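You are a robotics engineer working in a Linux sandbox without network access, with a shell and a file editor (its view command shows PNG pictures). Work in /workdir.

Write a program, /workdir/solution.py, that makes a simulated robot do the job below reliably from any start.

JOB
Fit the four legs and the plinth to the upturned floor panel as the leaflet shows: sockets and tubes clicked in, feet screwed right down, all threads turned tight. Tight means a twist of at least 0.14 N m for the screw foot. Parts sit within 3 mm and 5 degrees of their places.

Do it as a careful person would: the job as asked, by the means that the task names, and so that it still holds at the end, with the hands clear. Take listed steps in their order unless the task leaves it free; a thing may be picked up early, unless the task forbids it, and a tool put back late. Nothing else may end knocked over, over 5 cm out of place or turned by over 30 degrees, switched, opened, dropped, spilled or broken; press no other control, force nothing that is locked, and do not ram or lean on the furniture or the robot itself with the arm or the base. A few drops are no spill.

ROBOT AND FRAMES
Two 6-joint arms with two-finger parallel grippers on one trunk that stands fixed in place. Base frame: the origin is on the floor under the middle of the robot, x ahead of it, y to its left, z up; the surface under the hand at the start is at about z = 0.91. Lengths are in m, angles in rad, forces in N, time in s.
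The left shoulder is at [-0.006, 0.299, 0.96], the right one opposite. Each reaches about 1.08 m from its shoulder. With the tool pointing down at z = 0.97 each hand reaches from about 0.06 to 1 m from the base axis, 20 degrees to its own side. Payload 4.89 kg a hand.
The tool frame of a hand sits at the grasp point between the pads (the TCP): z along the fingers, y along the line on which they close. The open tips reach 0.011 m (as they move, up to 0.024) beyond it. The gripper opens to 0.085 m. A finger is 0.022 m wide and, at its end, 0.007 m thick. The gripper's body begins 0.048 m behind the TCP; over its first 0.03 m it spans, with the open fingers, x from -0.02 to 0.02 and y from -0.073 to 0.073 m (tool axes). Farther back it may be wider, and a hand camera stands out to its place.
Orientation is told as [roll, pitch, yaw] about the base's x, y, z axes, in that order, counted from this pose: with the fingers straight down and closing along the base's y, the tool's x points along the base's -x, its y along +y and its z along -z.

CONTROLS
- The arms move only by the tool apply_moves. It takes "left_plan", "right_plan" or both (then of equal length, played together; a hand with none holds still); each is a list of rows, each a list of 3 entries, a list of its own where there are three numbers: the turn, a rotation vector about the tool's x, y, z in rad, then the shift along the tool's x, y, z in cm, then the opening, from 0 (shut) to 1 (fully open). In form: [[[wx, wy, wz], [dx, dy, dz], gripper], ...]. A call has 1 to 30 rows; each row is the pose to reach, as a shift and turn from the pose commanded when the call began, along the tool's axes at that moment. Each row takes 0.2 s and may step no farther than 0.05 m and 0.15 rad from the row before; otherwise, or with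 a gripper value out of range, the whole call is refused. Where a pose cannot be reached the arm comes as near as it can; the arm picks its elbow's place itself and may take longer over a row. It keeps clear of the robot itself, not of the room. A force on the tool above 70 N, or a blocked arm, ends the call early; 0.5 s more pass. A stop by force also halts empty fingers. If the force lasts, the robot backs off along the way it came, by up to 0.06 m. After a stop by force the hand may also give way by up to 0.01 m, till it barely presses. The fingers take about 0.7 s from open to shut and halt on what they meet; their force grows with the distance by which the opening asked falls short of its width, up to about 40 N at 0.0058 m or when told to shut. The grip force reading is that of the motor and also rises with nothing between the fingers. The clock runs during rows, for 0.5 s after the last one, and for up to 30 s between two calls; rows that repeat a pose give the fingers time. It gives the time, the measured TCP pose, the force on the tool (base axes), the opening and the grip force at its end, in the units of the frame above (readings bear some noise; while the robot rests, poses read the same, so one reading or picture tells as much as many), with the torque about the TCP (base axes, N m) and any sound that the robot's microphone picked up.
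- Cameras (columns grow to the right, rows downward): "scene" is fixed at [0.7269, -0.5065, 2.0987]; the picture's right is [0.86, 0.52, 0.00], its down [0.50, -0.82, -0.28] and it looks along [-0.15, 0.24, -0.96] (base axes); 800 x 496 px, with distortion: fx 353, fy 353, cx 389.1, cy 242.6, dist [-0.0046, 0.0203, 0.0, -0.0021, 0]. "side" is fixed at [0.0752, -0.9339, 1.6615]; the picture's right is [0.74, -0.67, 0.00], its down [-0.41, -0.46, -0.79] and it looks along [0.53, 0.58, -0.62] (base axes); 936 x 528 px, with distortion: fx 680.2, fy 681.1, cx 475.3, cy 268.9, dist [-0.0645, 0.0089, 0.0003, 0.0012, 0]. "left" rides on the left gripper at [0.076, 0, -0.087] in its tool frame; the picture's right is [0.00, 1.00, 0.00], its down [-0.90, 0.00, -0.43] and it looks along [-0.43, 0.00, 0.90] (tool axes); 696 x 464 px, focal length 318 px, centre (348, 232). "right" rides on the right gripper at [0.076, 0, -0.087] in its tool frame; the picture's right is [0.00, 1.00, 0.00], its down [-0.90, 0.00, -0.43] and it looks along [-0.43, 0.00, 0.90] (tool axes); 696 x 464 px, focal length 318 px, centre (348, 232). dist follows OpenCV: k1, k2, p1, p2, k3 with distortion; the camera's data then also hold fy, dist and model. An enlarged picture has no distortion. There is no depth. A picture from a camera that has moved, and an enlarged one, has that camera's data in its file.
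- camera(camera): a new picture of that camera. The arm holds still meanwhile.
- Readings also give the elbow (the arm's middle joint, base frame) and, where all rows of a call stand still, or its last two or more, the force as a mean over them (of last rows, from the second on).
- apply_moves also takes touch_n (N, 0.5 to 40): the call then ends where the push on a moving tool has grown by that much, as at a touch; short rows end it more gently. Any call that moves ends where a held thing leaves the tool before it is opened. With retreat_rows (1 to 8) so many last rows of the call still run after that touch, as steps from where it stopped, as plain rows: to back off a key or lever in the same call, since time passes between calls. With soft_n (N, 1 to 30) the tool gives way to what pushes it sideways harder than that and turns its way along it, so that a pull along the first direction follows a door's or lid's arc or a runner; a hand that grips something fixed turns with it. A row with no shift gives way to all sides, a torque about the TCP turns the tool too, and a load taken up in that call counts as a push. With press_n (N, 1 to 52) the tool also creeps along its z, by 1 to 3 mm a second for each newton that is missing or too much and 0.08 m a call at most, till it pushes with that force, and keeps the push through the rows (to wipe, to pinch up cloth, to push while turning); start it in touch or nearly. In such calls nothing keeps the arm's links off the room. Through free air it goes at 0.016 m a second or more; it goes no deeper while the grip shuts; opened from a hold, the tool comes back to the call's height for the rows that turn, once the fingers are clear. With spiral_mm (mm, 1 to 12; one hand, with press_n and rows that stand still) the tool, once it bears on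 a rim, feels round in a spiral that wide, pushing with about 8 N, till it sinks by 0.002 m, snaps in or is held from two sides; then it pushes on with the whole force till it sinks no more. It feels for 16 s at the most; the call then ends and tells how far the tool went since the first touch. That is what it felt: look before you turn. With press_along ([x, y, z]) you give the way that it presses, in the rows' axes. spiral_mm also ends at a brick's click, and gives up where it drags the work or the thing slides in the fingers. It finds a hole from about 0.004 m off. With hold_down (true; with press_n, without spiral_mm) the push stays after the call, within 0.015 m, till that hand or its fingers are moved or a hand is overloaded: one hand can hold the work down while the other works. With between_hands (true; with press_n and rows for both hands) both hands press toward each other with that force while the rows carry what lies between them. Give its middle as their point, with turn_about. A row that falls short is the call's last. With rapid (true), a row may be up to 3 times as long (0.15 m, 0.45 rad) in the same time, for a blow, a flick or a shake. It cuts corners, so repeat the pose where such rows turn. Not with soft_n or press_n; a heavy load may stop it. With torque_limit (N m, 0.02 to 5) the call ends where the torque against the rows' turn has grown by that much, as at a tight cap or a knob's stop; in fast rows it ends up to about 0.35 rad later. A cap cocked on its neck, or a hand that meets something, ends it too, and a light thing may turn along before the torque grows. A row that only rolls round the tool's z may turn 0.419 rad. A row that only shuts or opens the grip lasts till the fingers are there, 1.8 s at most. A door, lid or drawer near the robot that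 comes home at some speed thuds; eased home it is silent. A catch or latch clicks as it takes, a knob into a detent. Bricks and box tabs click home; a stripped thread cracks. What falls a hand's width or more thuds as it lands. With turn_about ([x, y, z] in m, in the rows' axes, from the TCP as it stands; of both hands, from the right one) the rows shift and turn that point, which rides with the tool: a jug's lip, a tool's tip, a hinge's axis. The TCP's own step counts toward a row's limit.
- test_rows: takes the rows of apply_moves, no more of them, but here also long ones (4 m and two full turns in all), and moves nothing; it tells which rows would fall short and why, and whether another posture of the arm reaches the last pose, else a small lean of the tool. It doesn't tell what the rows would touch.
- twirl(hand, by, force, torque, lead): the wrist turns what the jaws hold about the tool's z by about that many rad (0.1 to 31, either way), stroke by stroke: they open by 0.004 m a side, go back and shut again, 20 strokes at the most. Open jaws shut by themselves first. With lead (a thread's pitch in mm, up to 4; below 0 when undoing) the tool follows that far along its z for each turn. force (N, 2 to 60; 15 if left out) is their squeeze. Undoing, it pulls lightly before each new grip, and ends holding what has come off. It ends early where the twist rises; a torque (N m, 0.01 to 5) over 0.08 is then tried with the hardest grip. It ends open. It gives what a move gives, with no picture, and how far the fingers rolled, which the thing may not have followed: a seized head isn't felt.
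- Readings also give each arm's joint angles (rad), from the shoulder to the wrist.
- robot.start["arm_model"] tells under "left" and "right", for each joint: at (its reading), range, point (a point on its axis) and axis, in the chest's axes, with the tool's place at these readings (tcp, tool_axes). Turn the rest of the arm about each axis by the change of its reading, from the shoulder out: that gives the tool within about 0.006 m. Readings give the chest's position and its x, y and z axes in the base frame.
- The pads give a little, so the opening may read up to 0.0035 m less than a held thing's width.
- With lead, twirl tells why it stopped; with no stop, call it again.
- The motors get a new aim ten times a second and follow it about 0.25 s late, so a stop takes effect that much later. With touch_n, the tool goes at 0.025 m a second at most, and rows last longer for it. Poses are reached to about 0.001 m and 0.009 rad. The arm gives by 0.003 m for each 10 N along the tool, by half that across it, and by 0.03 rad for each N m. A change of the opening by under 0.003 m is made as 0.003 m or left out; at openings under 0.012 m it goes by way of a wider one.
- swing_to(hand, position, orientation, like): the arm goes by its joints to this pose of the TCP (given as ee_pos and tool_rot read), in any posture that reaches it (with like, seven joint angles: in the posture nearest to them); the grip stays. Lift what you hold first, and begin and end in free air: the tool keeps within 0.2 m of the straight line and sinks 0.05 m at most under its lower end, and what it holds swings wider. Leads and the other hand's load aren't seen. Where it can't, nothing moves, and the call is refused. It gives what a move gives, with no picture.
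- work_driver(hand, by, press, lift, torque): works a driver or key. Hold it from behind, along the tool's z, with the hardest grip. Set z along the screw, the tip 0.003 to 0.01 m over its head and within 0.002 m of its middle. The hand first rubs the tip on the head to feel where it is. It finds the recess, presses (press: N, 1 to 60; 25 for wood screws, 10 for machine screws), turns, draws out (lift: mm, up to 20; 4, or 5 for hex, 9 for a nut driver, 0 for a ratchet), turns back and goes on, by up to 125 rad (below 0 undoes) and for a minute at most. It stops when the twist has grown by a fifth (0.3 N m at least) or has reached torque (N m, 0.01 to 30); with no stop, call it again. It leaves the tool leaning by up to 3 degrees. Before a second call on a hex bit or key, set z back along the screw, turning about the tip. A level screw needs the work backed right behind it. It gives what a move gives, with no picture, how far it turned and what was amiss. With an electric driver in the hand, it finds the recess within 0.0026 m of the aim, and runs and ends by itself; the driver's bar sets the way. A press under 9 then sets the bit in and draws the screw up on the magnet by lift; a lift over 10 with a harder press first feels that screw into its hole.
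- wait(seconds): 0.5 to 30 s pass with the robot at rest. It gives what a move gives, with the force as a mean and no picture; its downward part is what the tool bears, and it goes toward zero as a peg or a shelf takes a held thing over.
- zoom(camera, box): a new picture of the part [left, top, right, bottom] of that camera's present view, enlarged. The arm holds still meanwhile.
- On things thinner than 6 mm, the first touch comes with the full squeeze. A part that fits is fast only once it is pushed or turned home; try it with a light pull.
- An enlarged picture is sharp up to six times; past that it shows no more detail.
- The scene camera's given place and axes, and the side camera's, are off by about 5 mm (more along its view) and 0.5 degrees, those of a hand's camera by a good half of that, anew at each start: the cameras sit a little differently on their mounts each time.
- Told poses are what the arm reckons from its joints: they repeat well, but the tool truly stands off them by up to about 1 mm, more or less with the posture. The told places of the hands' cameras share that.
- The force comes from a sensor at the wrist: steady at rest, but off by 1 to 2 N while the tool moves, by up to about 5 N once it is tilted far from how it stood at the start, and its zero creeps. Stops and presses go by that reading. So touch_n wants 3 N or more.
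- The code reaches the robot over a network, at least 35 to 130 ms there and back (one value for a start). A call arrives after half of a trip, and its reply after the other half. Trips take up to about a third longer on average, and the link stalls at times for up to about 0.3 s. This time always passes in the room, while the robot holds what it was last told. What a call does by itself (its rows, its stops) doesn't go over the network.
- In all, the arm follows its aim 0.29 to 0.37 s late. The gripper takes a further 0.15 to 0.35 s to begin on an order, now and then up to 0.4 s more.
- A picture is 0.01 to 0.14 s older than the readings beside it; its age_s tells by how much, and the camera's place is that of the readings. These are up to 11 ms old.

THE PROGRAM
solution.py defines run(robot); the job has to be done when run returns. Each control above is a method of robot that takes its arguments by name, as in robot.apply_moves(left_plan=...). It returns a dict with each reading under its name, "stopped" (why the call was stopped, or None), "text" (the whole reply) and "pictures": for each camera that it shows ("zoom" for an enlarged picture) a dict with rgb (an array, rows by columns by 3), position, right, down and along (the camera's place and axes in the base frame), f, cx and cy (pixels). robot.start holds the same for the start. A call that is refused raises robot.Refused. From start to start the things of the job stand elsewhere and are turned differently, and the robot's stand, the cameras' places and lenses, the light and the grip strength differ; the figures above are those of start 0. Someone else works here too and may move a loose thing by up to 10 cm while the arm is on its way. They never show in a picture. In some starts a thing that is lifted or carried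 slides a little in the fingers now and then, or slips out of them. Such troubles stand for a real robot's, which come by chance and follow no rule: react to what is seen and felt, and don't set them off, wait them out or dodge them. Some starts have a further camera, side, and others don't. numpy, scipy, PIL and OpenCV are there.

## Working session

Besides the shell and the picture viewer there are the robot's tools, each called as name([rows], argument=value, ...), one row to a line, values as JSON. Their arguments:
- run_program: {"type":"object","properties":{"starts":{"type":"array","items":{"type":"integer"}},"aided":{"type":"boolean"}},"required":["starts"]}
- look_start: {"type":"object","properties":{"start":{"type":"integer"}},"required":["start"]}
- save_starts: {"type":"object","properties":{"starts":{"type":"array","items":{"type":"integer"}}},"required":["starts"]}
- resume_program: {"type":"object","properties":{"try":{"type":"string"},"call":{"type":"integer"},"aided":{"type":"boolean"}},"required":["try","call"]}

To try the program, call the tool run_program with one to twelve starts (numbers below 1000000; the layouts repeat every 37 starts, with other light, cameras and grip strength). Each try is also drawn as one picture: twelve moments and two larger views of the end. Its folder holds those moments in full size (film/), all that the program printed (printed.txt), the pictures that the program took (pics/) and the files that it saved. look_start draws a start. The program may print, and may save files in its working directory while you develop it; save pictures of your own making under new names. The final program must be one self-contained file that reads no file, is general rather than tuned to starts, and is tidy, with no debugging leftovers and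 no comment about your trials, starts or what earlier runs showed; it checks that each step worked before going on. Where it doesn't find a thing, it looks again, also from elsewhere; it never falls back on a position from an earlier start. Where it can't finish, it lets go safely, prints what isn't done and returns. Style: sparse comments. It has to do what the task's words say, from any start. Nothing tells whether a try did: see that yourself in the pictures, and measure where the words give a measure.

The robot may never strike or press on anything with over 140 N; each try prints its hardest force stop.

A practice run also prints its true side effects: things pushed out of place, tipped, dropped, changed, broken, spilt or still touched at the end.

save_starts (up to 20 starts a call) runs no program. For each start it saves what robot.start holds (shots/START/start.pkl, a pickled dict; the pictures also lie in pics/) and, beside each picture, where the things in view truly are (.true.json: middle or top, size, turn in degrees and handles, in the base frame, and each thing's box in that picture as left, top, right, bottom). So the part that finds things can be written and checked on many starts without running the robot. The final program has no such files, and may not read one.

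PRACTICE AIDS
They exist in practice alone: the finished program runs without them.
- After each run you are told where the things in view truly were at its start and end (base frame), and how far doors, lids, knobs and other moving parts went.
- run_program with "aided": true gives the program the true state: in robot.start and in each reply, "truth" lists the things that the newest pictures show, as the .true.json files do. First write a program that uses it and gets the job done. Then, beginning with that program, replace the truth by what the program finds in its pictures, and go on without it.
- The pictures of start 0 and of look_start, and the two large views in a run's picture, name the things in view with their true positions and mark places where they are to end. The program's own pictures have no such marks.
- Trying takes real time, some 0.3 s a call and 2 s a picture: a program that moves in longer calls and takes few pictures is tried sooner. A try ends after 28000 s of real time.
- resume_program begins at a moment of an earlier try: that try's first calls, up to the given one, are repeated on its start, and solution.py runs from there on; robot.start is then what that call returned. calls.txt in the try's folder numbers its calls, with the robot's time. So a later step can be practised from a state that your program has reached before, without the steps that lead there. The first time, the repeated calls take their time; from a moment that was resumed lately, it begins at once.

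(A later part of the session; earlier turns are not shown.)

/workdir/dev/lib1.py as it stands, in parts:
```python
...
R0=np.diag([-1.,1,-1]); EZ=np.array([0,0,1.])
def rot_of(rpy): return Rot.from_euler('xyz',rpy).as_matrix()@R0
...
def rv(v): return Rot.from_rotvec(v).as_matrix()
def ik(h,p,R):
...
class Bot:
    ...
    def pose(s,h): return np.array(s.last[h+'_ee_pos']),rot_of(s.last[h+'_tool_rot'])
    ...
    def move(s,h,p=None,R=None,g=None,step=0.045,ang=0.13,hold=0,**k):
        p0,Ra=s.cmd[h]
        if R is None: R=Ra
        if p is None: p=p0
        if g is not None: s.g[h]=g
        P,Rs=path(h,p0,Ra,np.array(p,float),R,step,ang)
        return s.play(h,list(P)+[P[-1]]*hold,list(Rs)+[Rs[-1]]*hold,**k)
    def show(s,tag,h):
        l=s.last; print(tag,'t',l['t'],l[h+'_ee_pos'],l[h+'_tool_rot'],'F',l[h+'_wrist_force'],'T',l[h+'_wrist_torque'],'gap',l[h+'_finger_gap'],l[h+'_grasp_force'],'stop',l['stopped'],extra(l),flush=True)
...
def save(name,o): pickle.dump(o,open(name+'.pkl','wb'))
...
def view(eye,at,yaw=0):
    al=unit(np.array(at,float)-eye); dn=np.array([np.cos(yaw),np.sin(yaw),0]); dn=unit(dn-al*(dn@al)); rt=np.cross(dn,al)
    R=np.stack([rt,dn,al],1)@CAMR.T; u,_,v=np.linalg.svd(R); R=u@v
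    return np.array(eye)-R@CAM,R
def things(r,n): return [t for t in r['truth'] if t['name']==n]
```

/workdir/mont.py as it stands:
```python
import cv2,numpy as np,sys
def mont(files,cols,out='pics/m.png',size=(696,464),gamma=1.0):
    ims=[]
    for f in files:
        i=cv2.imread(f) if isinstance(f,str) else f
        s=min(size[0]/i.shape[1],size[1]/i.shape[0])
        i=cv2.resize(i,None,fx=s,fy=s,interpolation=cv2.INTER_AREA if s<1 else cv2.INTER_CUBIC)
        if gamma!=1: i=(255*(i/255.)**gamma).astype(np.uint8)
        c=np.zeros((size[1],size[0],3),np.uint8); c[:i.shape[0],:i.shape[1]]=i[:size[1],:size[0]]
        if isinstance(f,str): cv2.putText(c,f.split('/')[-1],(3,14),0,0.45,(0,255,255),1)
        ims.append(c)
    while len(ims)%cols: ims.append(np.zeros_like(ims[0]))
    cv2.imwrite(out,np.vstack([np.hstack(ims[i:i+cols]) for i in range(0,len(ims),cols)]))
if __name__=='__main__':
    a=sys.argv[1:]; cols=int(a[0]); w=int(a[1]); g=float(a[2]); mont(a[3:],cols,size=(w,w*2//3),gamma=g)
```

run_program(starts=[0,1,2,3,6,8,11,17,25,28,29,30], aided=true)

```text
start 0: the program ran to its end; ended at 32 s after 25 calls; force stops 0; side effects: none; picture: runs/005_start0/film.png
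truly, at the start (base frame, m): unit floor panel middle [0.574, -0.046, 0.928], turned -90.0 degrees; plinth board middle [0.852, -0.024, 0.991], turned -83.0 degrees; leg socket middle [0.483, 0.204, 0.947], turned -89.0 degrees; leg socket middle [0.422, 0.283, 0.94], turned -174.0 degrees; leg socket middle [0.42, -0.301, 0.938], turned -134.0 degrees; leg socket middle [0.442, -0.398, 0.941], turned -26.0 degrees; leg tube middle [0.569, 0.225, 0.935], turned 151.0 degrees; leg tube middle [0.639, 0.259, 0.935], turned 155.0 degrees; leg tube middle [0.572, -0.301, 0.935], turned -167.0 degrees; leg tube middle [0.555, -0.418, 0.935], turned -170.0 degrees; screw foot middle [0.513, 0.356, 0.935], turned -39.0 degrees; screw foot middle [0.743, 0.335, 0.944], turned 172.0 degrees; screw foot middle [0.656, -0.305, 0.944], turned 72.0 degrees; screw foot middle [0.66, -0.431, 0.944], turned 165.0 degrees; leg parts board middle [0.583, -0.055, 0.925], turned -89.0 degrees
truly, at the end (base frame, m): unit floor panel middle [0.574, -0.046, 0.928], turned -90.0 degrees; plinth board middle [0.852, -0.024, 0.991], turned -83.0 degrees; leg socket middle [0.483, 0.204, 0.947], turned -89.0 degrees; leg socket middle [0.422, 0.283, 0.94], turned -174.0 degrees; leg socket middle [0.42, -0.301, 0.938], turned -134.0 degrees; leg socket middle [0.442, -0.398, 0.941], turned -26.0 degrees; leg tube middle [0.569, 0.225, 0.935], turned 151.0 degrees; leg tube middle [0.639, 0.259, 0.935], turned 155.0 degrees; leg tube middle [0.572, -0.301, 0.935], turned -167.0 degrees; leg tube middle [0.555, -0.418, 0.935], turned -170.0 degrees; screw foot middle [0.513, 0.356, 0.935], turned -39.0 degrees; screw foot middle [0.743, 0.335, 0.944], turned 172.0 degrees; screw foot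 middle [0.656, -0.305, 0.944], turned 72.0 degrees; screw foot middle [0.66, -0.431, 0.944], turned 165.0 degrees
real 23.733475923538208

start 1: the program ran to its end; ended at 34 s after 25 calls; force stops 0; side effects: none; picture: runs/005_start1/film.png
truly, at the start (base frame, m): unit floor panel middle [0.639, 0.0, 0.928], turned -90.0 degrees; plinth board middle [0.904, 0.055, 0.991], turned -94.0 degrees; leg socket middle [0.541, 0.26, 0.947], turned -90.0 degrees; leg socket middle [0.566, 0.421, 0.932], turned 56.0 degrees; leg socket middle [0.499, -0.302, 0.941], turned -36.0 degrees; leg socket middle [0.501, -0.423, 0.932], turned -172.0 degrees; leg tube middle [0.612, 0.318, 0.935], turned -56.0 degrees; leg tube middle [0.734, 0.432, 0.926], turned 89.0 degrees; leg tube middle [0.623, -0.286, 0.935], turned -45.0 degrees; leg tube middle [0.693, -0.329, 0.935], turned -44.0 degrees; screw foot middle [0.686, 0.288, 0.944], turned 139.0 degrees; screw foot middle [0.83, 0.332, 0.933], turned 91.0 degrees; screw foot middle [0.712, -0.263, 0.944], turned 104.0 degrees; screw foot middle [0.825, -0.309, 0.933], turned -118.0 degrees; leg parts board middle [0.639, 0.0, 0.925], turned -90.0 degrees
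truly, at the end (base frame, m): unit floor panel middle [0.639, 0.0, 0.928], turned -90.0 degrees; plinth board middle [0.904, 0.055, 0.991], turned -94.0 degrees; leg socket middle [0.541, 0.26, 0.947], turned -90.0 degrees; leg socket middle [0.566, 0.421, 0.932], turned 56.0 degrees; leg socket middle [0.499, -0.302, 0.941], turned -36.0 degrees; leg socket middle [0.501, -0.423, 0.932], turned -172.0 degrees; leg tube middle [0.612, 0.318, 0.935], turned -56.0 degrees; leg tube middle [0.734, 0.432, 0.926], turned 89.0 degrees; leg tube middle [0.623, -0.286, 0.935], turned -45.0 degrees; leg tube middle [0.693, -0.329, 0.935], turned -44.0 degrees; screw foot middle [0.686, 0.288, 0.944], turned 139.0 degrees; screw foot middle [0.83, 0.332, 0.933], turned 91.0 degrees; screw foot middle [0.712, -0.263, 0.944], turned 104.0 degrees; screw foot middle [0.825, -0.309, 0.933], turned -118.0 degrees
real 24.52831792831421

start 2: the program ran to its end; ended at 30 s after 25 calls; force stops 0; side effects: none; picture: runs/005_start2/film.png
truly, at the start (base frame, m): unit floor panel middle [0.739, -0.05, 0.928], turned -90.0 degrees; plinth board middle [0.967, -0.037, 0.991], turned -90.0 degrees; leg socket middle [0.708, 0.21, 0.941], turned 66.0 degrees; leg socket middle [0.59, 0.312, 0.941], turned -36.0 degrees; leg socket middle [0.59, -0.286, 0.941], turned 174.0 degrees; leg socket middle [0.591, -0.458, 0.931], turned 63.0 degrees; leg tube middle [0.812, 0.195, 0.976], turned -152.0 degrees; leg tube middle [0.792, 0.274, 0.935], turned -35.0 degrees; leg tube middle [0.784, -0.299, 0.935], turned 27.0 degrees; leg tube middle [0.762, -0.434, 0.935], turned 56.0 degrees; screw foot middle [0.919, 0.228, 0.935], turned 133.0 degrees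; screw foot middle [0.799, 0.364, 0.935], turned -92.0 degrees; screw foot middle [0.862, -0.31, 0.945], turned -90.0 degrees; screw foot middle [0.84, -0.475, 0.929], turned 170.0 degrees; leg parts board middle [0.739, -0.05, 0.925], turned -90.0 degrees
truly, at the end (base frame, m): unit floor panel middle [0.739, -0.05, 0.928], turned -90.0 degrees; plinth board middle [0.967, -0.037, 0.991], turned -90.0 degrees; leg socket middle [0.708, 0.21, 0.941], turned 66.0 degrees; leg socket middle [0.59, 0.312, 0.941], turned -36.0 degrees; leg socket middle [0.59, -0.286, 0.941], turned 174.0 degrees; leg socket middle [0.591, -0.458, 0.931], turned 63.0 degrees; leg tube middle [0.812, 0.195, 0.976], turned -152.0 degrees; leg tube middle [0.792, 0.274, 0.935], turned -35.0 degrees; leg tube middle [0.784, -0.299, 0.935], turned 27.0 degrees; leg tube middle [0.762, -0.434, 0.935], turned 56.0 degrees; screw foot middle [0.919, 0.228, 0.935], turned 133.0 degrees; screw foot middle [0.799, 0.364, 0.935], turned -92.0 degrees; screw foot middle [0.862, -0.31, 0.945], turned -90.0 degrees; screw foot middle [0.84, -0.475, 0.929], turned 170.0 degrees
real 22.593831062316895

start 3: the program ran to its end; ended at 35 s after 25 calls; force stops 0; side effects: none; picture: runs/005_start3/film.png
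truly, at the start (base frame, m): unit floor panel middle [0.642, -0.024, 0.928], turned -90.0 degrees; plinth board middle [0.877, 0.099, 0.991], turned 93.0 degrees; leg socket middle [0.483, 0.242, 0.94], turned 92.0 degrees; leg socket middle [0.472, 0.348, 0.938], turned 99.0 degrees; leg socket middle [0.541, -0.26, 0.947], turned -90.0 degrees; leg socket middle [0.486, -0.344, 0.94], turned 26.0 degrees; leg tube middle [0.615, 0.297, 0.935], turned -61.0 degrees; leg tube middle [0.686, 0.338, 0.935], turned -30.0 degrees; leg tube middle [0.705, -0.301, 0.935], turned -58.0 degrees; leg tube middle [0.617, -0.344, 0.935], turned -66.0 degrees; screw foot middle [0.762, 0.26, 0.945], turned -90.0 degrees; screw foot middle [0.82, 0.421, 0.935], turned 91.0 degrees; screw foot middle [0.685, -0.374, 0.944], turned 153.0 degrees; screw foot middle [0.799, -0.39, 0.945], turned -77.0 degrees; leg parts board middle [0.639, 0.0, 0.925], turned -90.0 degrees
truly, at the end (base frame, m): unit floor panel middle [0.642, -0.024, 0.928], turned -90.0 degrees; plinth board middle [0.877, 0.099, 0.991], turned 93.0 degrees; leg socket middle [0.483, 0.242, 0.94], turned 92.0 degrees; leg socket middle [0.472, 0.348, 0.938], turned 99.0 degrees; leg socket middle [0.541, -0.26, 0.947], turned -90.0 degrees; leg socket middle [0.486, -0.344, 0.94], turned 26.0 degrees; leg tube middle [0.615, 0.297, 0.935], turned -61.0 degrees; leg tube middle [0.686, 0.338, 0.935], turned -30.0 degrees; leg tube middle [0.705, -0.301, 0.935], turned -58.0 degrees; leg tube middle [0.617, -0.344, 0.935], turned -66.0 degrees; screw foot middle [0.762, 0.26, 0.945], turned -90.0 degrees; screw foot middle [0.82, 0.421, 0.935], turned 91.0 degrees; screw foot middle [0.685, -0.374, 0.944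], turned 153.0 degrees; screw foot middle [0.799, -0.39, 0.945], turned -77.0 degrees
real 24.893012046813965

start 6: the program ran to its end; ended at 30 s after 25 calls; force stops 0; side effects: none; picture: runs/005_start6/film.png
truly, at the start (base frame, m): unit floor panel middle [0.639, 0.0, 0.928], turned -90.0 degrees; plinth board middle [0.933, 0.015, 0.991], turned 86.0 degrees; leg socket middle [0.542, 0.26, 0.947], turned -90.0 degrees; leg socket middle [0.519, 0.418, 0.932], turned 24.0 degrees; leg socket middle [0.582, -0.246, 0.941], turned -60.0 degrees; leg socket middle [0.512, -0.413, 0.932], turned -39.0 degrees; leg tube middle [0.62, 0.26, 0.976], turned -120.0 degrees; leg tube middle [0.615, 0.337, 0.935], turned 21.0 degrees; leg tube middle [0.685, -0.346, 0.935], turned 63.0 degrees; leg tube middle [0.648, -0.408, 0.934], turned -90.0 degrees; screw foot middle [0.83, 0.289, 0.929], turned -94.0 degrees; screw foot middle [0.724, 0.361, 0.945], turned 127.0 degrees; screw foot middle [0.804, -0.315, 0.944], turned -5.0 degrees; screw foot middle [0.73, -0.414, 0.935], turned 28.0 degrees; leg parts board middle [0.639, 0.0, 0.925], turned -90.0 degrees
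truly, at the end (base frame, m): unit floor panel middle [0.639, 0.0, 0.928], turned -90.0 degrees; plinth board middle [0.933, 0.015, 0.991], turned 86.0 degrees; leg socket middle [0.542, 0.26, 0.947], turned -90.0 degrees; leg socket middle [0.519, 0.418, 0.932], turned 24.0 degrees; leg socket middle [0.582, -0.246, 0.941], turned -60.0 degrees; leg socket middle [0.512, -0.413, 0.932], turned -39.0 degrees; leg tube middle [0.62, 0.26, 0.976], turned -120.0 degrees; leg tube middle [0.615, 0.337, 0.935], turned 21.0 degrees; leg tube middle [0.685, -0.346, 0.935], turned 63.0 degrees; leg tube middle [0.648, -0.408, 0.934], turned -90.0 degrees; screw foot middle [0.83, 0.289, 0.929], turned -94.0 degrees; screw foot middle [0.724, 0.361, 0.945], turned 127.0 degrees; screw foot middle [0.804, -0.315, 0.944], turned -5.0 degrees; screw foot middle [0.73, -0.414, 0.935], turned 28.0 degrees
real 22.600846767425537

start 8: the program ran to its end; ended at 35 s after 25 calls; force stops 0; side effects: none; picture: runs/005_start8/film.png
truly, at the start (base frame, m): unit floor panel middle [0.639, 0.0, 0.928], turned -90.0 degrees; plinth board middle [0.987, 0.027, 0.982], turned 89.0 degrees; leg socket middle [0.474, 0.275, 0.94], turned -92.0 degrees; leg socket middle [0.475, 0.381, 0.938], turned 126.0 degrees; leg socket middle [0.483, -0.252, 0.94], turned -21.0 degrees; leg socket middle [0.499, -0.415, 0.932], turned -25.0 degrees; leg tube middle [0.641, 0.298, 0.935], turned 36.0 degrees; leg tube middle [0.682, 0.389, 0.935], turned 100.0 degrees; leg tube middle [0.596, -0.202, 0.935], turned 154.0 degrees; leg tube middle [0.627, -0.292, 0.935], turned 141.0 degrees; screw foot middle [0.721, 0.278, 0.945], turned -90.0 degrees; screw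 foot middle [0.829, 0.338, 0.929], turned -23.0 degrees; screw foot middle [0.695, -0.24, 0.944], turned 1.0 degrees; screw foot middle [0.769, -0.436, 0.929], turned -10.0 degrees; leg parts board middle [0.639, 0.0, 0.925], turned -90.0 degrees
truly, at the end (base frame, m): unit floor panel middle [0.639, 0.0, 0.928], turned -90.0 degrees; plinth board middle [0.987, 0.027, 0.982], turned 89.0 degrees; leg socket middle [0.474, 0.275, 0.94], turned -92.0 degrees; leg socket middle [0.475, 0.381, 0.938], turned 126.0 degrees; leg socket middle [0.483, -0.252, 0.94], turned -21.0 degrees; leg socket middle [0.499, -0.415, 0.932], turned -25.0 degrees; leg tube middle [0.641, 0.298, 0.935], turned 36.0 degrees; leg tube middle [0.682, 0.389, 0.935], turned 100.0 degrees; leg tube middle [0.596, -0.202, 0.935], turned 154.0 degrees; leg tube middle [0.627, -0.292, 0.935], turned 141.0 degrees; screw foot middle [0.721, 0.278, 0.945], turned -90.0 degrees; screw foot middle [0.829, 0.338, 0.929], turned -23.0 degrees; screw foot middle [0.695, -0.24, 0.944], turned 1.0 degrees; screw foot middle [0.769, -0.436, 0.929], turned -10.0 degrees
real 26.45299744606018

start 11: the program ran to its end; ended at 30 s after 25 calls; force stops 0; side effects: none; picture: runs/005_start11/film.png
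truly, at the start (base frame, m): unit floor panel middle [0.794, -0.053, 0.928], turned -90.0 degrees; plinth board middle [1.02, -0.05, 0.991], turned -90.0 degrees; leg socket middle [0.746, 0.186, 0.941], turned -99.0 degrees; leg socket middle [0.619, 0.33, 0.932], turned -58.0 degrees; leg socket middle [0.654, -0.315, 0.941], turned -43.0 degrees; leg socket middle [0.637, -0.42, 0.94], turned 146.0 degrees; leg tube middle [0.83, 0.228, 0.935], turned 36.0 degrees; leg tube middle [0.806, 0.335, 0.935], turned -51.0 degrees; leg tube middle [0.795, -0.279, 0.935], turned -5.0 degrees; leg tube middle [0.846, -0.384, 0.935], turned 14.0 degrees; screw foot middle [1.029, 0.227, 0.935], turned -13.0 degrees; screw foot middle [0.934, 0.36, 0.935], turned -179.0 degrees; screw foot middle [0.916, -0.313, 0.945], turned -90.0 degrees; screw foot middle [0.884, -0.465, 0.935], turned 61.0 degrees; leg parts board middle [0.794, -0.053, 0.925], turned -90.0 degrees
truly, at the end (base frame, m): unit floor panel middle [0.794, -0.053, 0.928], turned -90.0 degrees; plinth board middle [1.02, -0.05, 0.991], turned -90.0 degrees; leg socket middle [0.746, 0.186, 0.941], turned -99.0 degrees; leg socket middle [0.619, 0.33, 0.932], turned -58.0 degrees; leg socket middle [0.654, -0.315, 0.941], turned -43.0 degrees; leg socket middle [0.637, -0.42, 0.94], turned 146.0 degrees; leg tube middle [0.83, 0.228, 0.935], turned 36.0 degrees; leg tube middle [0.806, 0.335, 0.935], turned -51.0 degrees; leg tube middle [0.795, -0.279, 0.935], turned -5.0 degrees; leg tube middle [0.846, -0.384, 0.935], turned 14.0 degrees; screw foot middle [1.029, 0.227, 0.935], turned -13.0 degrees; screw foot middle [0.934, 0.36, 0.935], turned -179.0 degrees; screw foot middle [0.916, -0.313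, 0.945], turned -90.0 degrees; screw foot middle [0.884, -0.465, 0.935], turned 61.0 degrees
real 23.737868547439575

start 17: the program ran to its end; ended at 36 s after 25 calls; force stops 0; side effects: none; picture: runs/005_start17/film.png
truly, at the start (base frame, m): unit floor panel middle [0.734, -0.066, 0.928], turned -90.0 degrees; plinth board middle [1.002, 0.044, 0.991], turned -99.0 degrees; leg socket middle [0.571, 0.195, 0.938], turned 51.0 degrees; leg socket middle [0.603, 0.336, 0.938], turned -156.0 degrees; leg socket middle [0.57, -0.337, 0.94], turned -117.0 degrees; leg socket middle [0.691, -0.438, 0.94], turned -2.0 degrees; leg tube middle [0.749, 0.194, 0.976], turned -90.0 degrees; leg tube middle [0.712, 0.272, 0.935], turned 7.0 degrees; leg tube middle [0.784, -0.299, 0.976], turned 57.0 degrees; leg tube middle [0.796, -0.38, 0.935], turned -28.0 degrees; screw foot middle [0.82, 0.312, 0.945], turned 44.0 degrees; screw foot middle [0.929, 0.332, 0.932], turned 96.0 degrees; screw foot middle [0.893, -0.375, 0.945], turned -77.0 degrees; screw foot middle [0.895, -0.464, 0.944], turned 123.0 degrees; leg parts board middle [0.734, -0.066, 0.925], turned -90.0 degrees
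truly, at the end (base frame, m): unit floor panel middle [0.734, -0.066, 0.928], turned -90.0 degrees; plinth board middle [1.002, 0.044, 0.991], turned -99.0 degrees; leg socket middle [0.571, 0.195, 0.938], turned 51.0 degrees; leg socket middle [0.603, 0.336, 0.938], turned -156.0 degrees; leg socket middle [0.57, -0.337, 0.94], turned -117.0 degrees; leg socket middle [0.691, -0.438, 0.94], turned -2.0 degrees; leg tube middle [0.749, 0.194, 0.976], turned -90.0 degrees; leg tube middle [0.712, 0.272, 0.935], turned 7.0 degrees; leg tube middle [0.784, -0.299, 0.976], turned 57.0 degrees; leg tube middle [0.796, -0.38, 0.935], turned -28.0 degrees; screw foot middle [0.82, 0.312, 0.945], turned 44.0 degrees; screw foot middle [0.929, 0.332, 0.932], turned 96.0 degrees; screw foot middle [0.893, -0.375, 0.945], turned -77.0 degrees; screw foot middle [0.895, -0.464, 0.944], turned 123.0 degrees
real 25.170470237731934

start 25: the program ran to its end; ended at 36 s after 25 calls; force stops 0; side effects: none; picture: runs/005_start25/film.png
truly, at the start (base frame, m): unit floor panel middle [0.677, -0.008, 0.928], turned -90.0 degrees; plinth board middle [0.922, 0.157, 0.991], turned 85.0 degrees; leg socket middle [0.619, 0.291, 0.941], turned -29.0 degrees; leg socket middle [0.6, 0.434, 0.936], turned 125.0 degrees; leg socket middle [0.582, -0.268, 0.947], turned -90.0 degrees; leg socket middle [0.623, -0.367, 0.941], turned 139.0 degrees; leg tube middle [0.736, 0.238, 0.935], turned -12.0 degrees; leg tube middle [0.735, 0.4, 0.934], turned 90.0 degrees; leg tube middle [0.692, -0.267, 0.976], turned -90.0 degrees; leg tube middle [0.726, -0.355, 0.935], turned -32.0 degrees; screw foot middle [0.798, 0.253, 0.945], turned -90.0 degrees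; screw foot middle [0.797, 0.343, 0.945], turned -90.0 degrees; screw foot middle [0.802, -0.267, 0.945], turned -90.0 degrees; screw foot middle [0.872, -0.365, 0.929], turned 61.0 degrees; leg parts board middle [0.677, -0.008, 0.925], turned -90.0 degrees
truly, at the end (base frame, m): unit floor panel middle [0.677, -0.008, 0.928], turned -90.0 degrees; plinth board middle [0.922, 0.157, 0.991], turned 85.0 degrees; leg socket middle [0.619, 0.291, 0.941], turned -29.0 degrees; leg socket middle [0.6, 0.434, 0.936], turned 125.0 degrees; leg socket middle [0.582, -0.268, 0.947], turned -90.0 degrees; leg socket middle [0.623, -0.367, 0.941], turned 139.0 degrees; leg tube middle [0.736, 0.238, 0.935], turned -12.0 degrees; leg tube middle [0.735, 0.4, 0.934], turned 90.0 degrees; leg tube middle [0.692, -0.267, 0.976], turned -90.0 degrees; leg tube middle [0.726, -0.355, 0.935], turned -32.0 degrees; screw foot middle [0.798, 0.253, 0.945], turned -90.0 degrees; screw foot middle [0.797, 0.343, 0.945], turned -90.0 degrees; screw foot middle [0.802, -0.267, 0.945], turned -90.0 degrees; screw foot middle [0.872, -0.365, 0.929], turned 61.0 degrees
real 25.01152276992798

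start 28: the program ran to its end; ended at 35 s after 25 calls; force stops 0; side effects: none; picture: runs/005_start28/film.png
truly, at the start (base frame, m): unit floor panel middle [0.789, -0.15, 0.928], turned -90.0 degrees; plinth board middle [1.047, -0.129, 0.991], turned 86.0 degrees; leg socket middle [0.623, 0.128, 0.94], turned -160.0 degrees; leg socket middle [0.624, 0.235, 0.938], turned 113.0 degrees; leg socket middle [0.651, -0.396, 0.941], turned -102.0 degrees; leg socket middle [0.694, -0.576, 0.932], turned -19.0 degrees; leg tube middle [0.767, 0.094, 0.935], turned 123.0 degrees; leg tube middle [0.761, 0.213, 0.935], turned -113.0 degrees; leg tube middle [0.847, -0.441, 0.935], turned 121.0 degrees; leg tube middle [0.762, -0.47, 0.935], turned 107.0 degrees; screw foot middle [0.863, 0.11, 0.944], turned -20.0 degrees; screw foot middle [1.001, 0.23, 0.929], turned 78.0 degrees; screw foot middle [0.905, -0.574, 0.929], turned 176.0 degrees; screw foot middle [0.804, -0.569, 0.933], turned -25.0 degrees
truly, at the end (base frame, m): unit floor panel middle [0.789, -0.15, 0.928], turned -90.0 degrees; plinth board middle [1.047, -0.129, 0.991], turned 86.0 degrees; leg socket middle [0.623, 0.128, 0.94], turned -160.0 degrees; leg socket middle [0.624, 0.235, 0.938], turned 113.0 degrees; leg socket middle [0.651, -0.396, 0.941], turned -102.0 degrees; leg socket middle [0.694, -0.576, 0.932], turned -19.0 degrees; leg tube middle [0.767, 0.094, 0.935], turned 123.0 degrees; leg tube middle [0.761, 0.213, 0.935], turned -113.0 degrees; leg tube middle [0.847, -0.441, 0.935], turned 121.0 degrees; leg tube middle [0.762, -0.47, 0.935], turned 107.0 degrees; screw foot middle [0.863, 0.11, 0.944], turned -20.0 degrees; screw foot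 middle [1.001, 0.23, 0.929], turned 78.0 degrees; screw foot middle [0.905, -0.574, 0.929], turned 176.0 degrees; screw foot middle [0.804, -0.569, 0.933], turned -25.0 degrees
real 24.656024932861328

start 29: the program ran to its end; ended at 35 s after 25 calls; force stops 0; side effects: none; picture: runs/005_start29/film.png
truly, at the start (base frame, m): unit floor panel middle [0.63, 0.014, 0.928], turned 179.0 degrees; plinth board middle [0.893, 0.068, 0.991], turned -95.0 degrees; leg socket middle [0.541, 0.26, 0.947], turned -90.0 degrees; leg socket middle [0.479, 0.409, 0.931], turned -100.0 degrees; leg socket middle [0.541, -0.26, 0.947], turned -90.0 degrees; leg socket middle [0.487, -0.364, 0.94], turned 3.0 degrees; leg tube middle [0.63, 0.236, 0.935], turned 162.0 degrees; leg tube middle [0.61, 0.41, 0.933], turned 90.0 degrees; leg tube middle [0.657, -0.232, 0.935], turned -179.0 degrees; leg tube middle [0.601, -0.276, 0.976], turned -3.0 degrees; screw foot middle [0.713, 0.263, 0.944], turned 23.0 degrees; screw foot middle [0.776, 0.424, 0.929], turned -29.0 degrees; screw foot middle [0.827, -0.251, 0.935], turned -77.0 degrees; screw foot middle [0.722, -0.359, 0.945], turned 99.0 degrees; leg parts board middle [0.639, 0.0, 0.925], turned -90.0 degrees
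truly, at the end (base frame, m): unit floor panel middle [0.63, 0.014, 0.928], turned 179.0 degrees; plinth board middle [0.893, 0.068, 0.991], turned -95.0 degrees; leg socket middle [0.541, 0.26, 0.947], turned -90.0 degrees; leg socket middle [0.479, 0.409, 0.931], turned -100.0 degrees; leg socket middle [0.541, -0.26, 0.947], turned -90.0 degrees; leg socket middle [0.487, -0.364, 0.94], turned 3.0 degrees; leg tube middle [0.63, 0.236, 0.935], turned 162.0 degrees; leg tube middle [0.61, 0.41, 0.933], turned 90.0 degrees; leg tube middle [0.657, -0.232, 0.935], turned -179.0 degrees; leg tube middle [0.601, -0.276, 0.976], turned -3.0 degrees; screw foot middle [0.713, 0.263, 0.944], turned 23.0 degrees; screw foot middle [0.776, 0.424, 0.929], turned -29.0 degrees; screw foot middle [0.827, -0.251, 0.935], turned -77.0 degrees; screw foot middle [0.722, -0.359, 0.945], turned 99.0 degrees
real 26.71767234802246

start 30: the program ran to its end; ended at 37 s after 25 calls; force stops 0; side effects: none; picture: runs/005_start30/film.png
truly, at the start (base frame, m): unit floor panel middle [0.683, -0.11, 0.928], turned -91.0 degrees; plinth board middle [1.088, -0.121, 0.947], turned 84.0 degrees; leg socket middle [0.589, 0.152, 0.947], turned -91.0 degrees; leg socket middle [0.549, 0.26, 0.941], turned 112.0 degrees; leg socket middle [0.534, -0.376, 0.941], turned 52.0 degrees; leg socket middle [0.592, -0.513, 0.938], turned -135.0 degrees; leg tube middle [0.666, 0.149, 0.935], turned -82.0 degrees; leg tube middle [0.737, 0.283, 0.935], turned 97.0 degrees; leg tube middle [0.673, -0.34, 0.935], turned 176.0 degrees; leg tube middle [0.697, -0.419, 0.935], turned -12.0 degrees; screw foot middle [0.809, 0.148, 0.945], turned -91.0 degrees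; screw foot middle [0.892, 0.295, 0.929], turned 146.0 degrees; screw foot middle [0.801, -0.372, 0.945], turned -91.0 degrees; screw foot middle [0.884, -0.469, 0.929], turned 86.0 degrees; leg parts board middle [0.683, -0.11, 0.925], turned -91.0 degrees
truly, at the end (base frame, m): unit floor panel middle [0.683, -0.11, 0.928], turned -91.0 degrees; plinth board middle [1.088, -0.121, 0.947], turned 84.0 degrees; leg socket middle [0.589, 0.152, 0.947], turned -91.0 degrees; leg socket middle [0.549, 0.26, 0.941], turned 112.0 degrees; leg socket middle [0.534, -0.376, 0.941], turned 52.0 degrees; leg socket middle [0.592, -0.513, 0.938], turned -135.0 degrees; leg tube middle [0.666, 0.149, 0.935], turned -82.0 degrees; leg tube middle [0.737, 0.283, 0.935], turned 97.0 degrees; leg tube middle [0.673, -0.34, 0.935], turned 176.0 degrees; leg tube middle [0.697, -0.419, 0.935], turned -12.0 degrees; screw foot middle [0.809, 0.148, 0.945], turned -91.0 degrees; screw foot middle [0.892, 0.295, 0.929], turned 146.0 degrees; screw foot middle [0.801, -0.372, 0.945], turned -91.0 degrees; screw foot middle [0.884, -0.469, 0.929], turned 86.0 degrees
real 26.477920532226562
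```

```bash
cd /workdir; ls runs; tail -n 2 runs/*/printed.txt | grep -E "real|STOP"
```

```text
003_start0
004_start0
005_start0
005_start1
005_start11
005_start17
005_start2
005_start25
005_start28
005_start29
005_start3
005_start30
005_start6
005_start8
real 23.733475923538208
real 24.52831792831421
real 23.737868547439575
real 25.170470237731934
real 22.593831062316895
real 25.01152276992798
real 24.656024932861328
real 26.71767234802246
real 24.893012046813965
real 26.477920532226562
real 22.600846767425537
real 26.45299744606018
```

```bash
cd /workdir; f=""; for s in 0 3 8 11 25 30; do f="$f $(ls runs/005_start$s/pics/*.png | grep -v 000_ | sed -n '5p;10p')"; done; python3 mont.py 3 640 0.8 $f
```

```text
(no output)
```

View /workdir/pics/m.png

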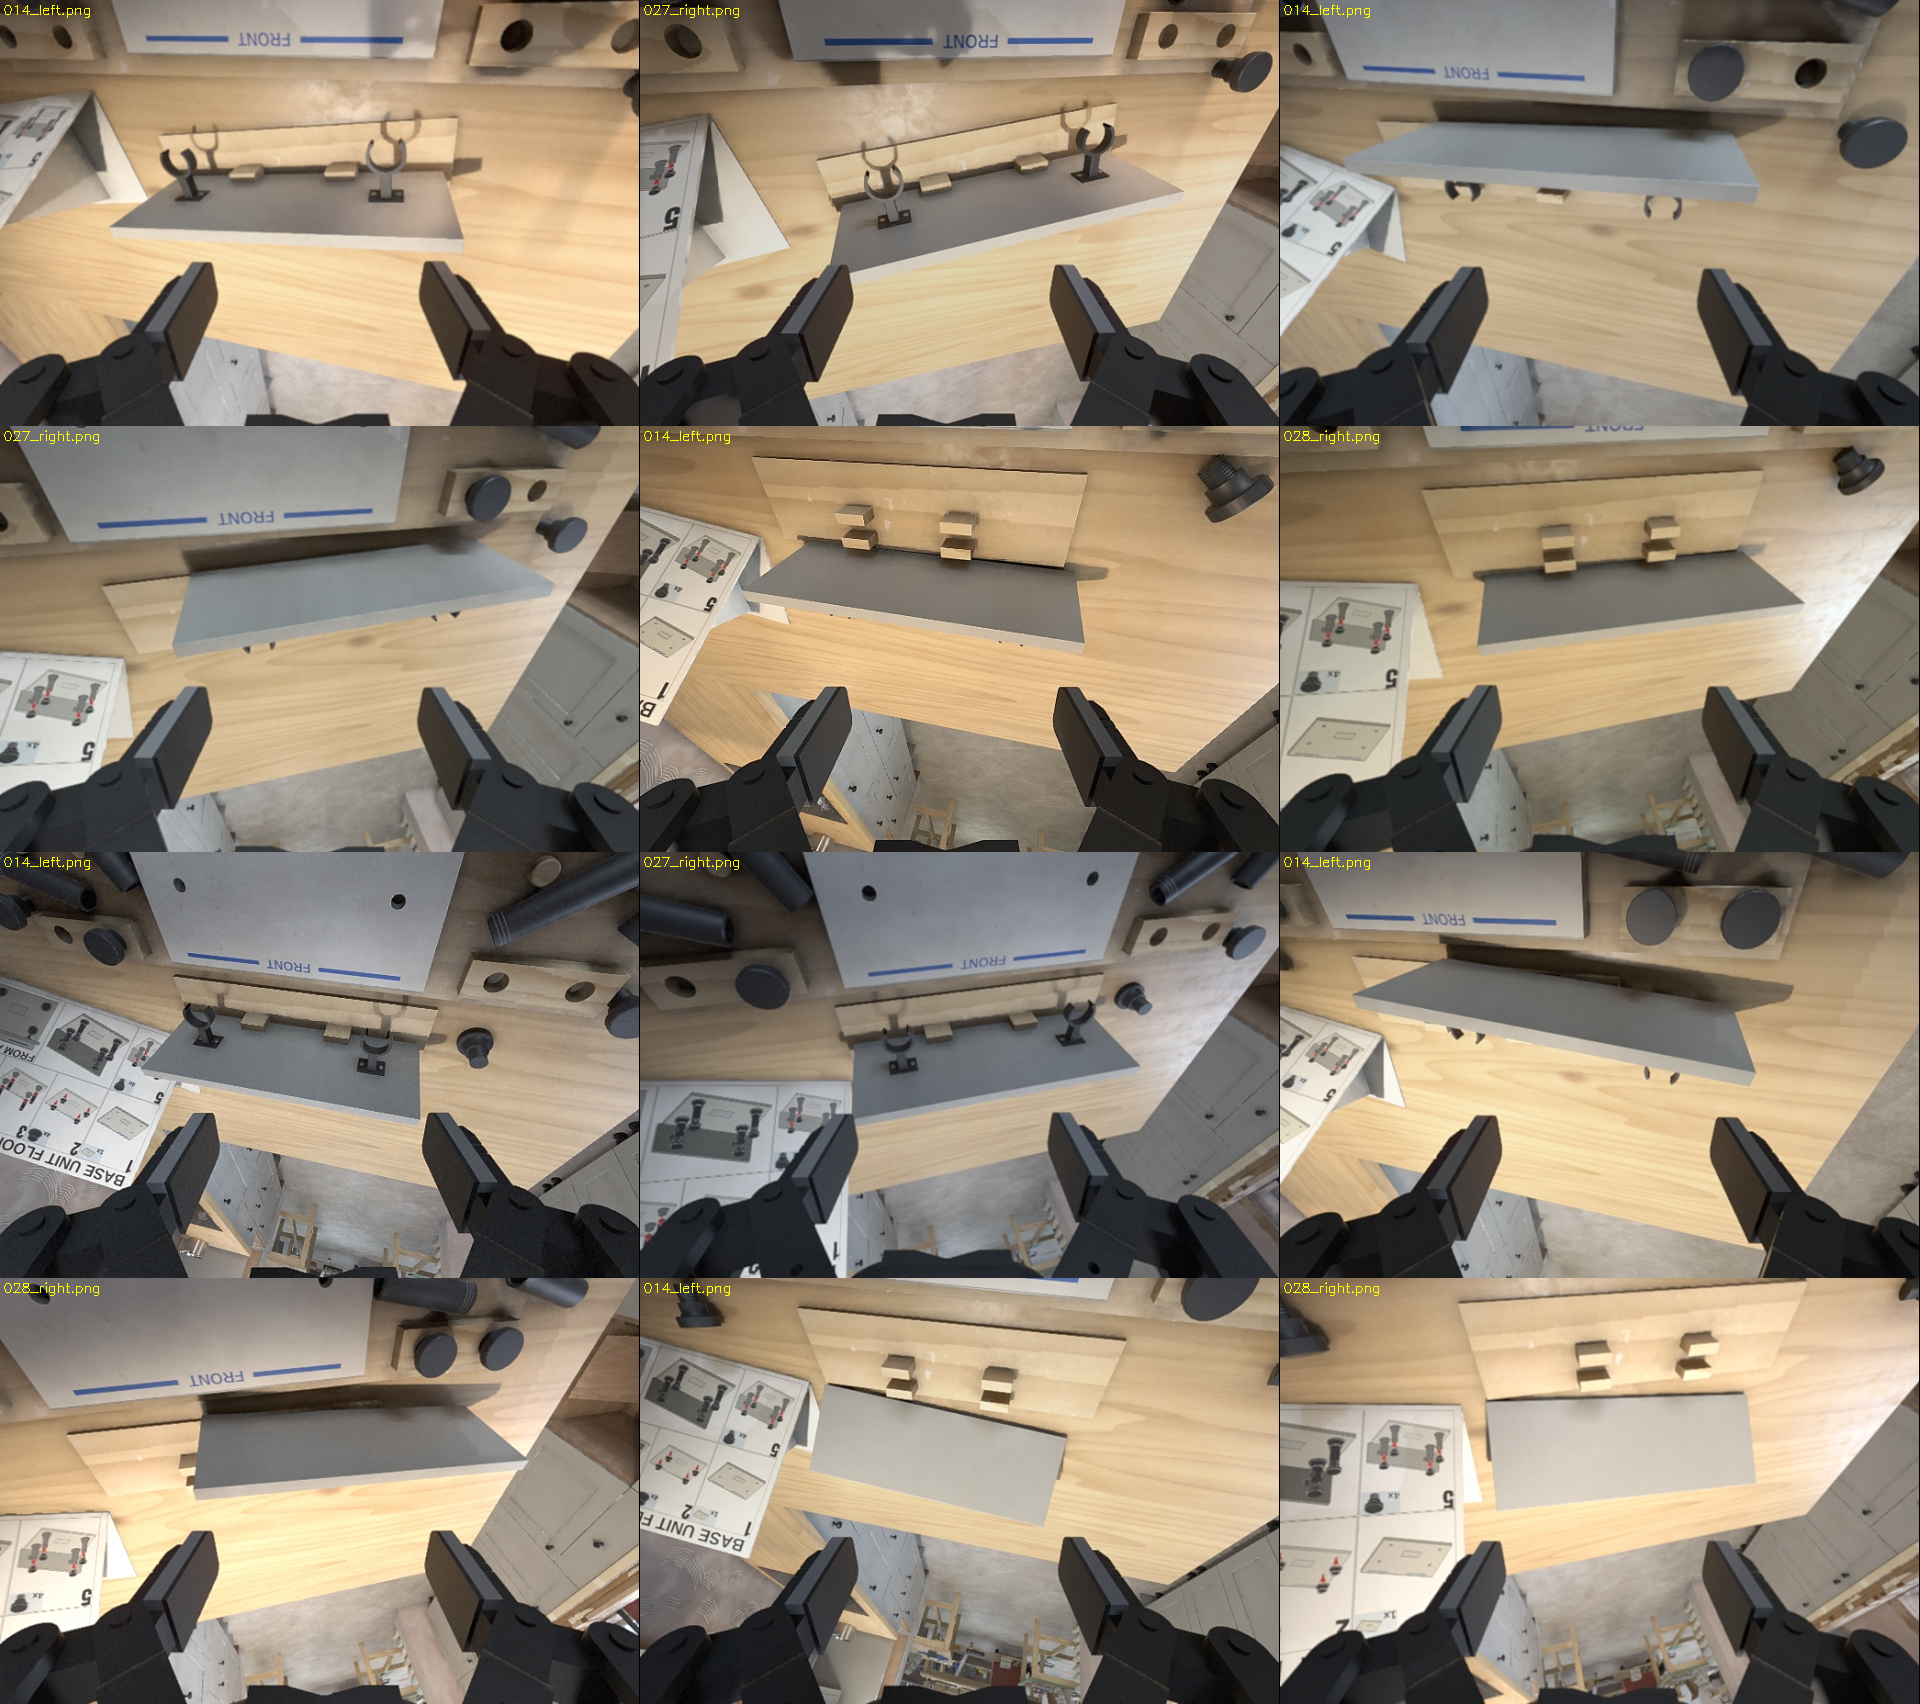

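```bash
cd /workdir; f=""; for s in 1 2 6 11 17 28; do f="$f $(ls runs/005_start$s/pics/*.png | grep -v 000_ | sed -n '2p;7p')"; done; python3 mont.py 3 640 0.8 $f
```

```text
(no output)
```

View /workdir/pics/m.png

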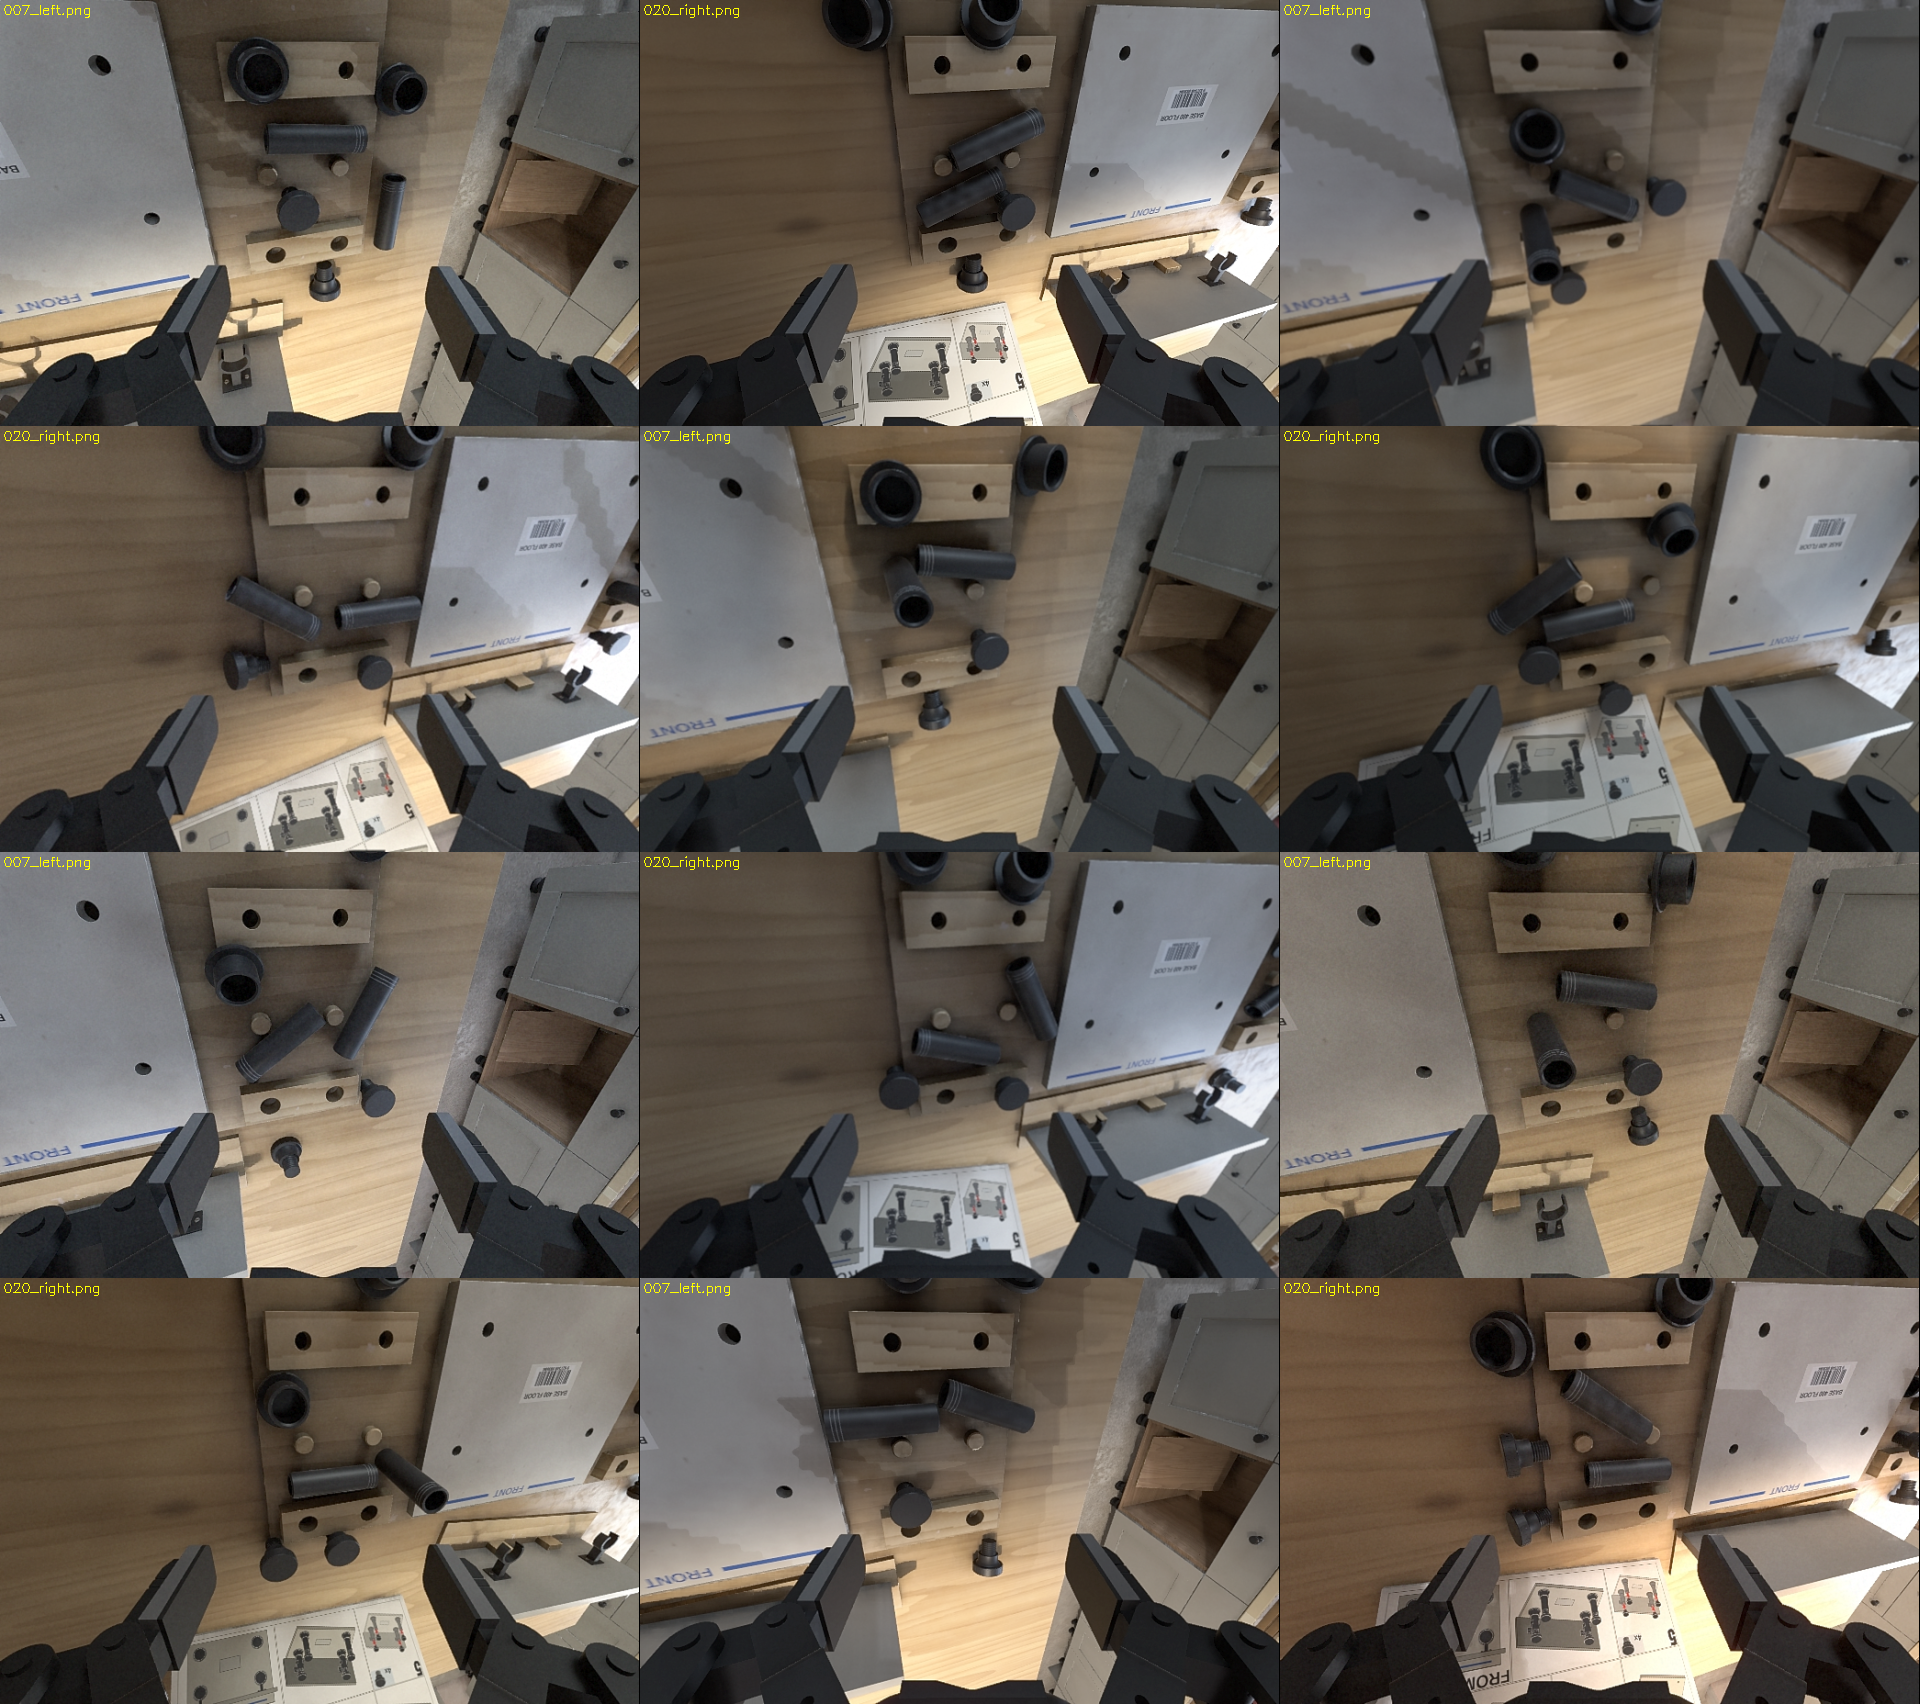

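```bash
cd /workdir; cat > dev/cal0.py <<'E'
from scipy.optimize import least_squares
from scipy.ndimage import map_coordinates, gaussian_filter
class Pic:
    def __init__(s,d,fix=None):
        s.rgb=d['rgb']; s.f=d['f']; s.c=np.array([d['cx'],d['cy']])
        R=np.stack([d['right'],d['down'],d['along']],1); u,_,v=np.linalg.svd(R); s.R0=u@v; s.p0=np.array(d['position']); s.setfix(fix)
        s.gray=s.rgb.astype(np.float32).mean(2)
    def setfix(s,fix):
        if fix is None: fix=np.zeros(6)
        s.p=s.p0+s.R0@fix[:3]; s.R=s.R0@rv(fix[3:6])
    def px(s,P):
        v=(P-s.p)@s.R; return s.c+s.f*v[...,:2]/np.maximum(v[...,2:],1e-3)-0.5
    def at(s,img,P):
        u=s.px(P); return map_coordinates(img,[u[...,1],u[...,0]],order=1,mode='nearest')
def find_hole(pic,c,span=0.012):
    u=pic.px(c); H,W=pic.gray.shape
    if not(15<u[0]<W-15 and 15<u[1]<H-15): return None
    g=np.arange(-span-0.012,span+0.0121,0.0005); G=np.stack(np.meshgrid(g,g,[0],indexing='ij'),-1)[:,:,0]+c
    a=np.log(pic.at(pic.gray,G)+5); r=gaussian_filter(a,18)-gaussian_filter(a,7); r[:24]=r[-24:]=r[:,:24]=r[:,-24:]=0
    c=G[np.unravel_index(r.argmax(),r.shape)]
    th=np.arange(48)*np.pi/24; D=np.stack([np.cos(th),np.sin(th),0*th],1); rr=np.arange(0.003,0.0131,0.0002)
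    for _ in range(3):
        v=pic.at(pic.gray,c+D[:,None]*rr[:,None]); out=v[:,-8:].mean(1); ins=v[:,:8].mean(1)
        d=np.diff(gaussian_filter(v,(0.6,2)),axis=1).clip(0)**3; e=(d*(rr[1:]+rr[:-1])/2).sum(1)/(d.sum(1)+1e-9)
        A=np.c_[D[:,:2],np.ones(48)]; w=np.ones(48)
        for _ in range(4):
            s=np.linalg.lstsq(A*w[:,None],e*w,rcond=None)[0]; res=A@s-e; w=1/np.sqrt(1+(res/0.0003)**2)
        c=c+[s[0],s[1],0]
    if np.median(ins)>0.7*np.median(out) or not 0.006<s[2]<0.009 or np.median(abs(res))>0.0004 or out.min()<0.55*np.median(out): return None
    return c,s[2],np.median(abs(res))
E
cat > dev/e4.py <<'E'
def run(robot):
    b=Bot(robot); t0=time.time()
    pa=things(robot.start,'unit floor panel')[0]; pc=np.array(pa['centre']); pc[2]=0.937
    out=[]
    def shot(h,eye,at,yaw=0):
        eye=np.array(eye,float)
        for _ in range(30):
            p,R=view(eye,at,yaw)
            if ik(h,p,R)[1]<0.80: break
            eye[0]-=0.01
        b.move(h,p,R)
        if b.last['stopped']: b.show('STOP',h)
        r=robot.camera(camera=h); out.append(dict(h=h,pic=r['pictures'][h],pose=b.pose(h),cmd=b.cmd[h],truth=r['truth']))
    for h,s in (('left',1),('right',-1)):
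        p,R=b.pose(h); b.move(h,[0.45,s*0.5,1.22],g=1)
    for h,s in (('left',1),('right',-1)):
        c=pc+[-0.03,0,0]
        for yaw,back,hh,side in ((0,0.08,0.25,0),(np.pi/2,0.08,0.25,0),(-np.pi/2,0.08,0.25,0),(s*2.4,0.08,0.25,0),(0,0.2,0.22,0),(0,0.02,0.22,0.13),(0,0.05,0.2,-0.1),(0,0.1,0.33,0)):
            d=np.array([np.cos(yaw),np.sin(yaw),0]); e=c-back*d+hh*EZ+[0,s*side,0]
            shot(h,e,c+0.03*d,yaw)
        b.move(h,[0.45,s*0.5,1.25],rot_of([0,0,0]))
    save('cal',out); print('real',time.time()-t0)
E
cat dev/lib1.py dev/e4.py > solution.py
```

```text
(no output)
```

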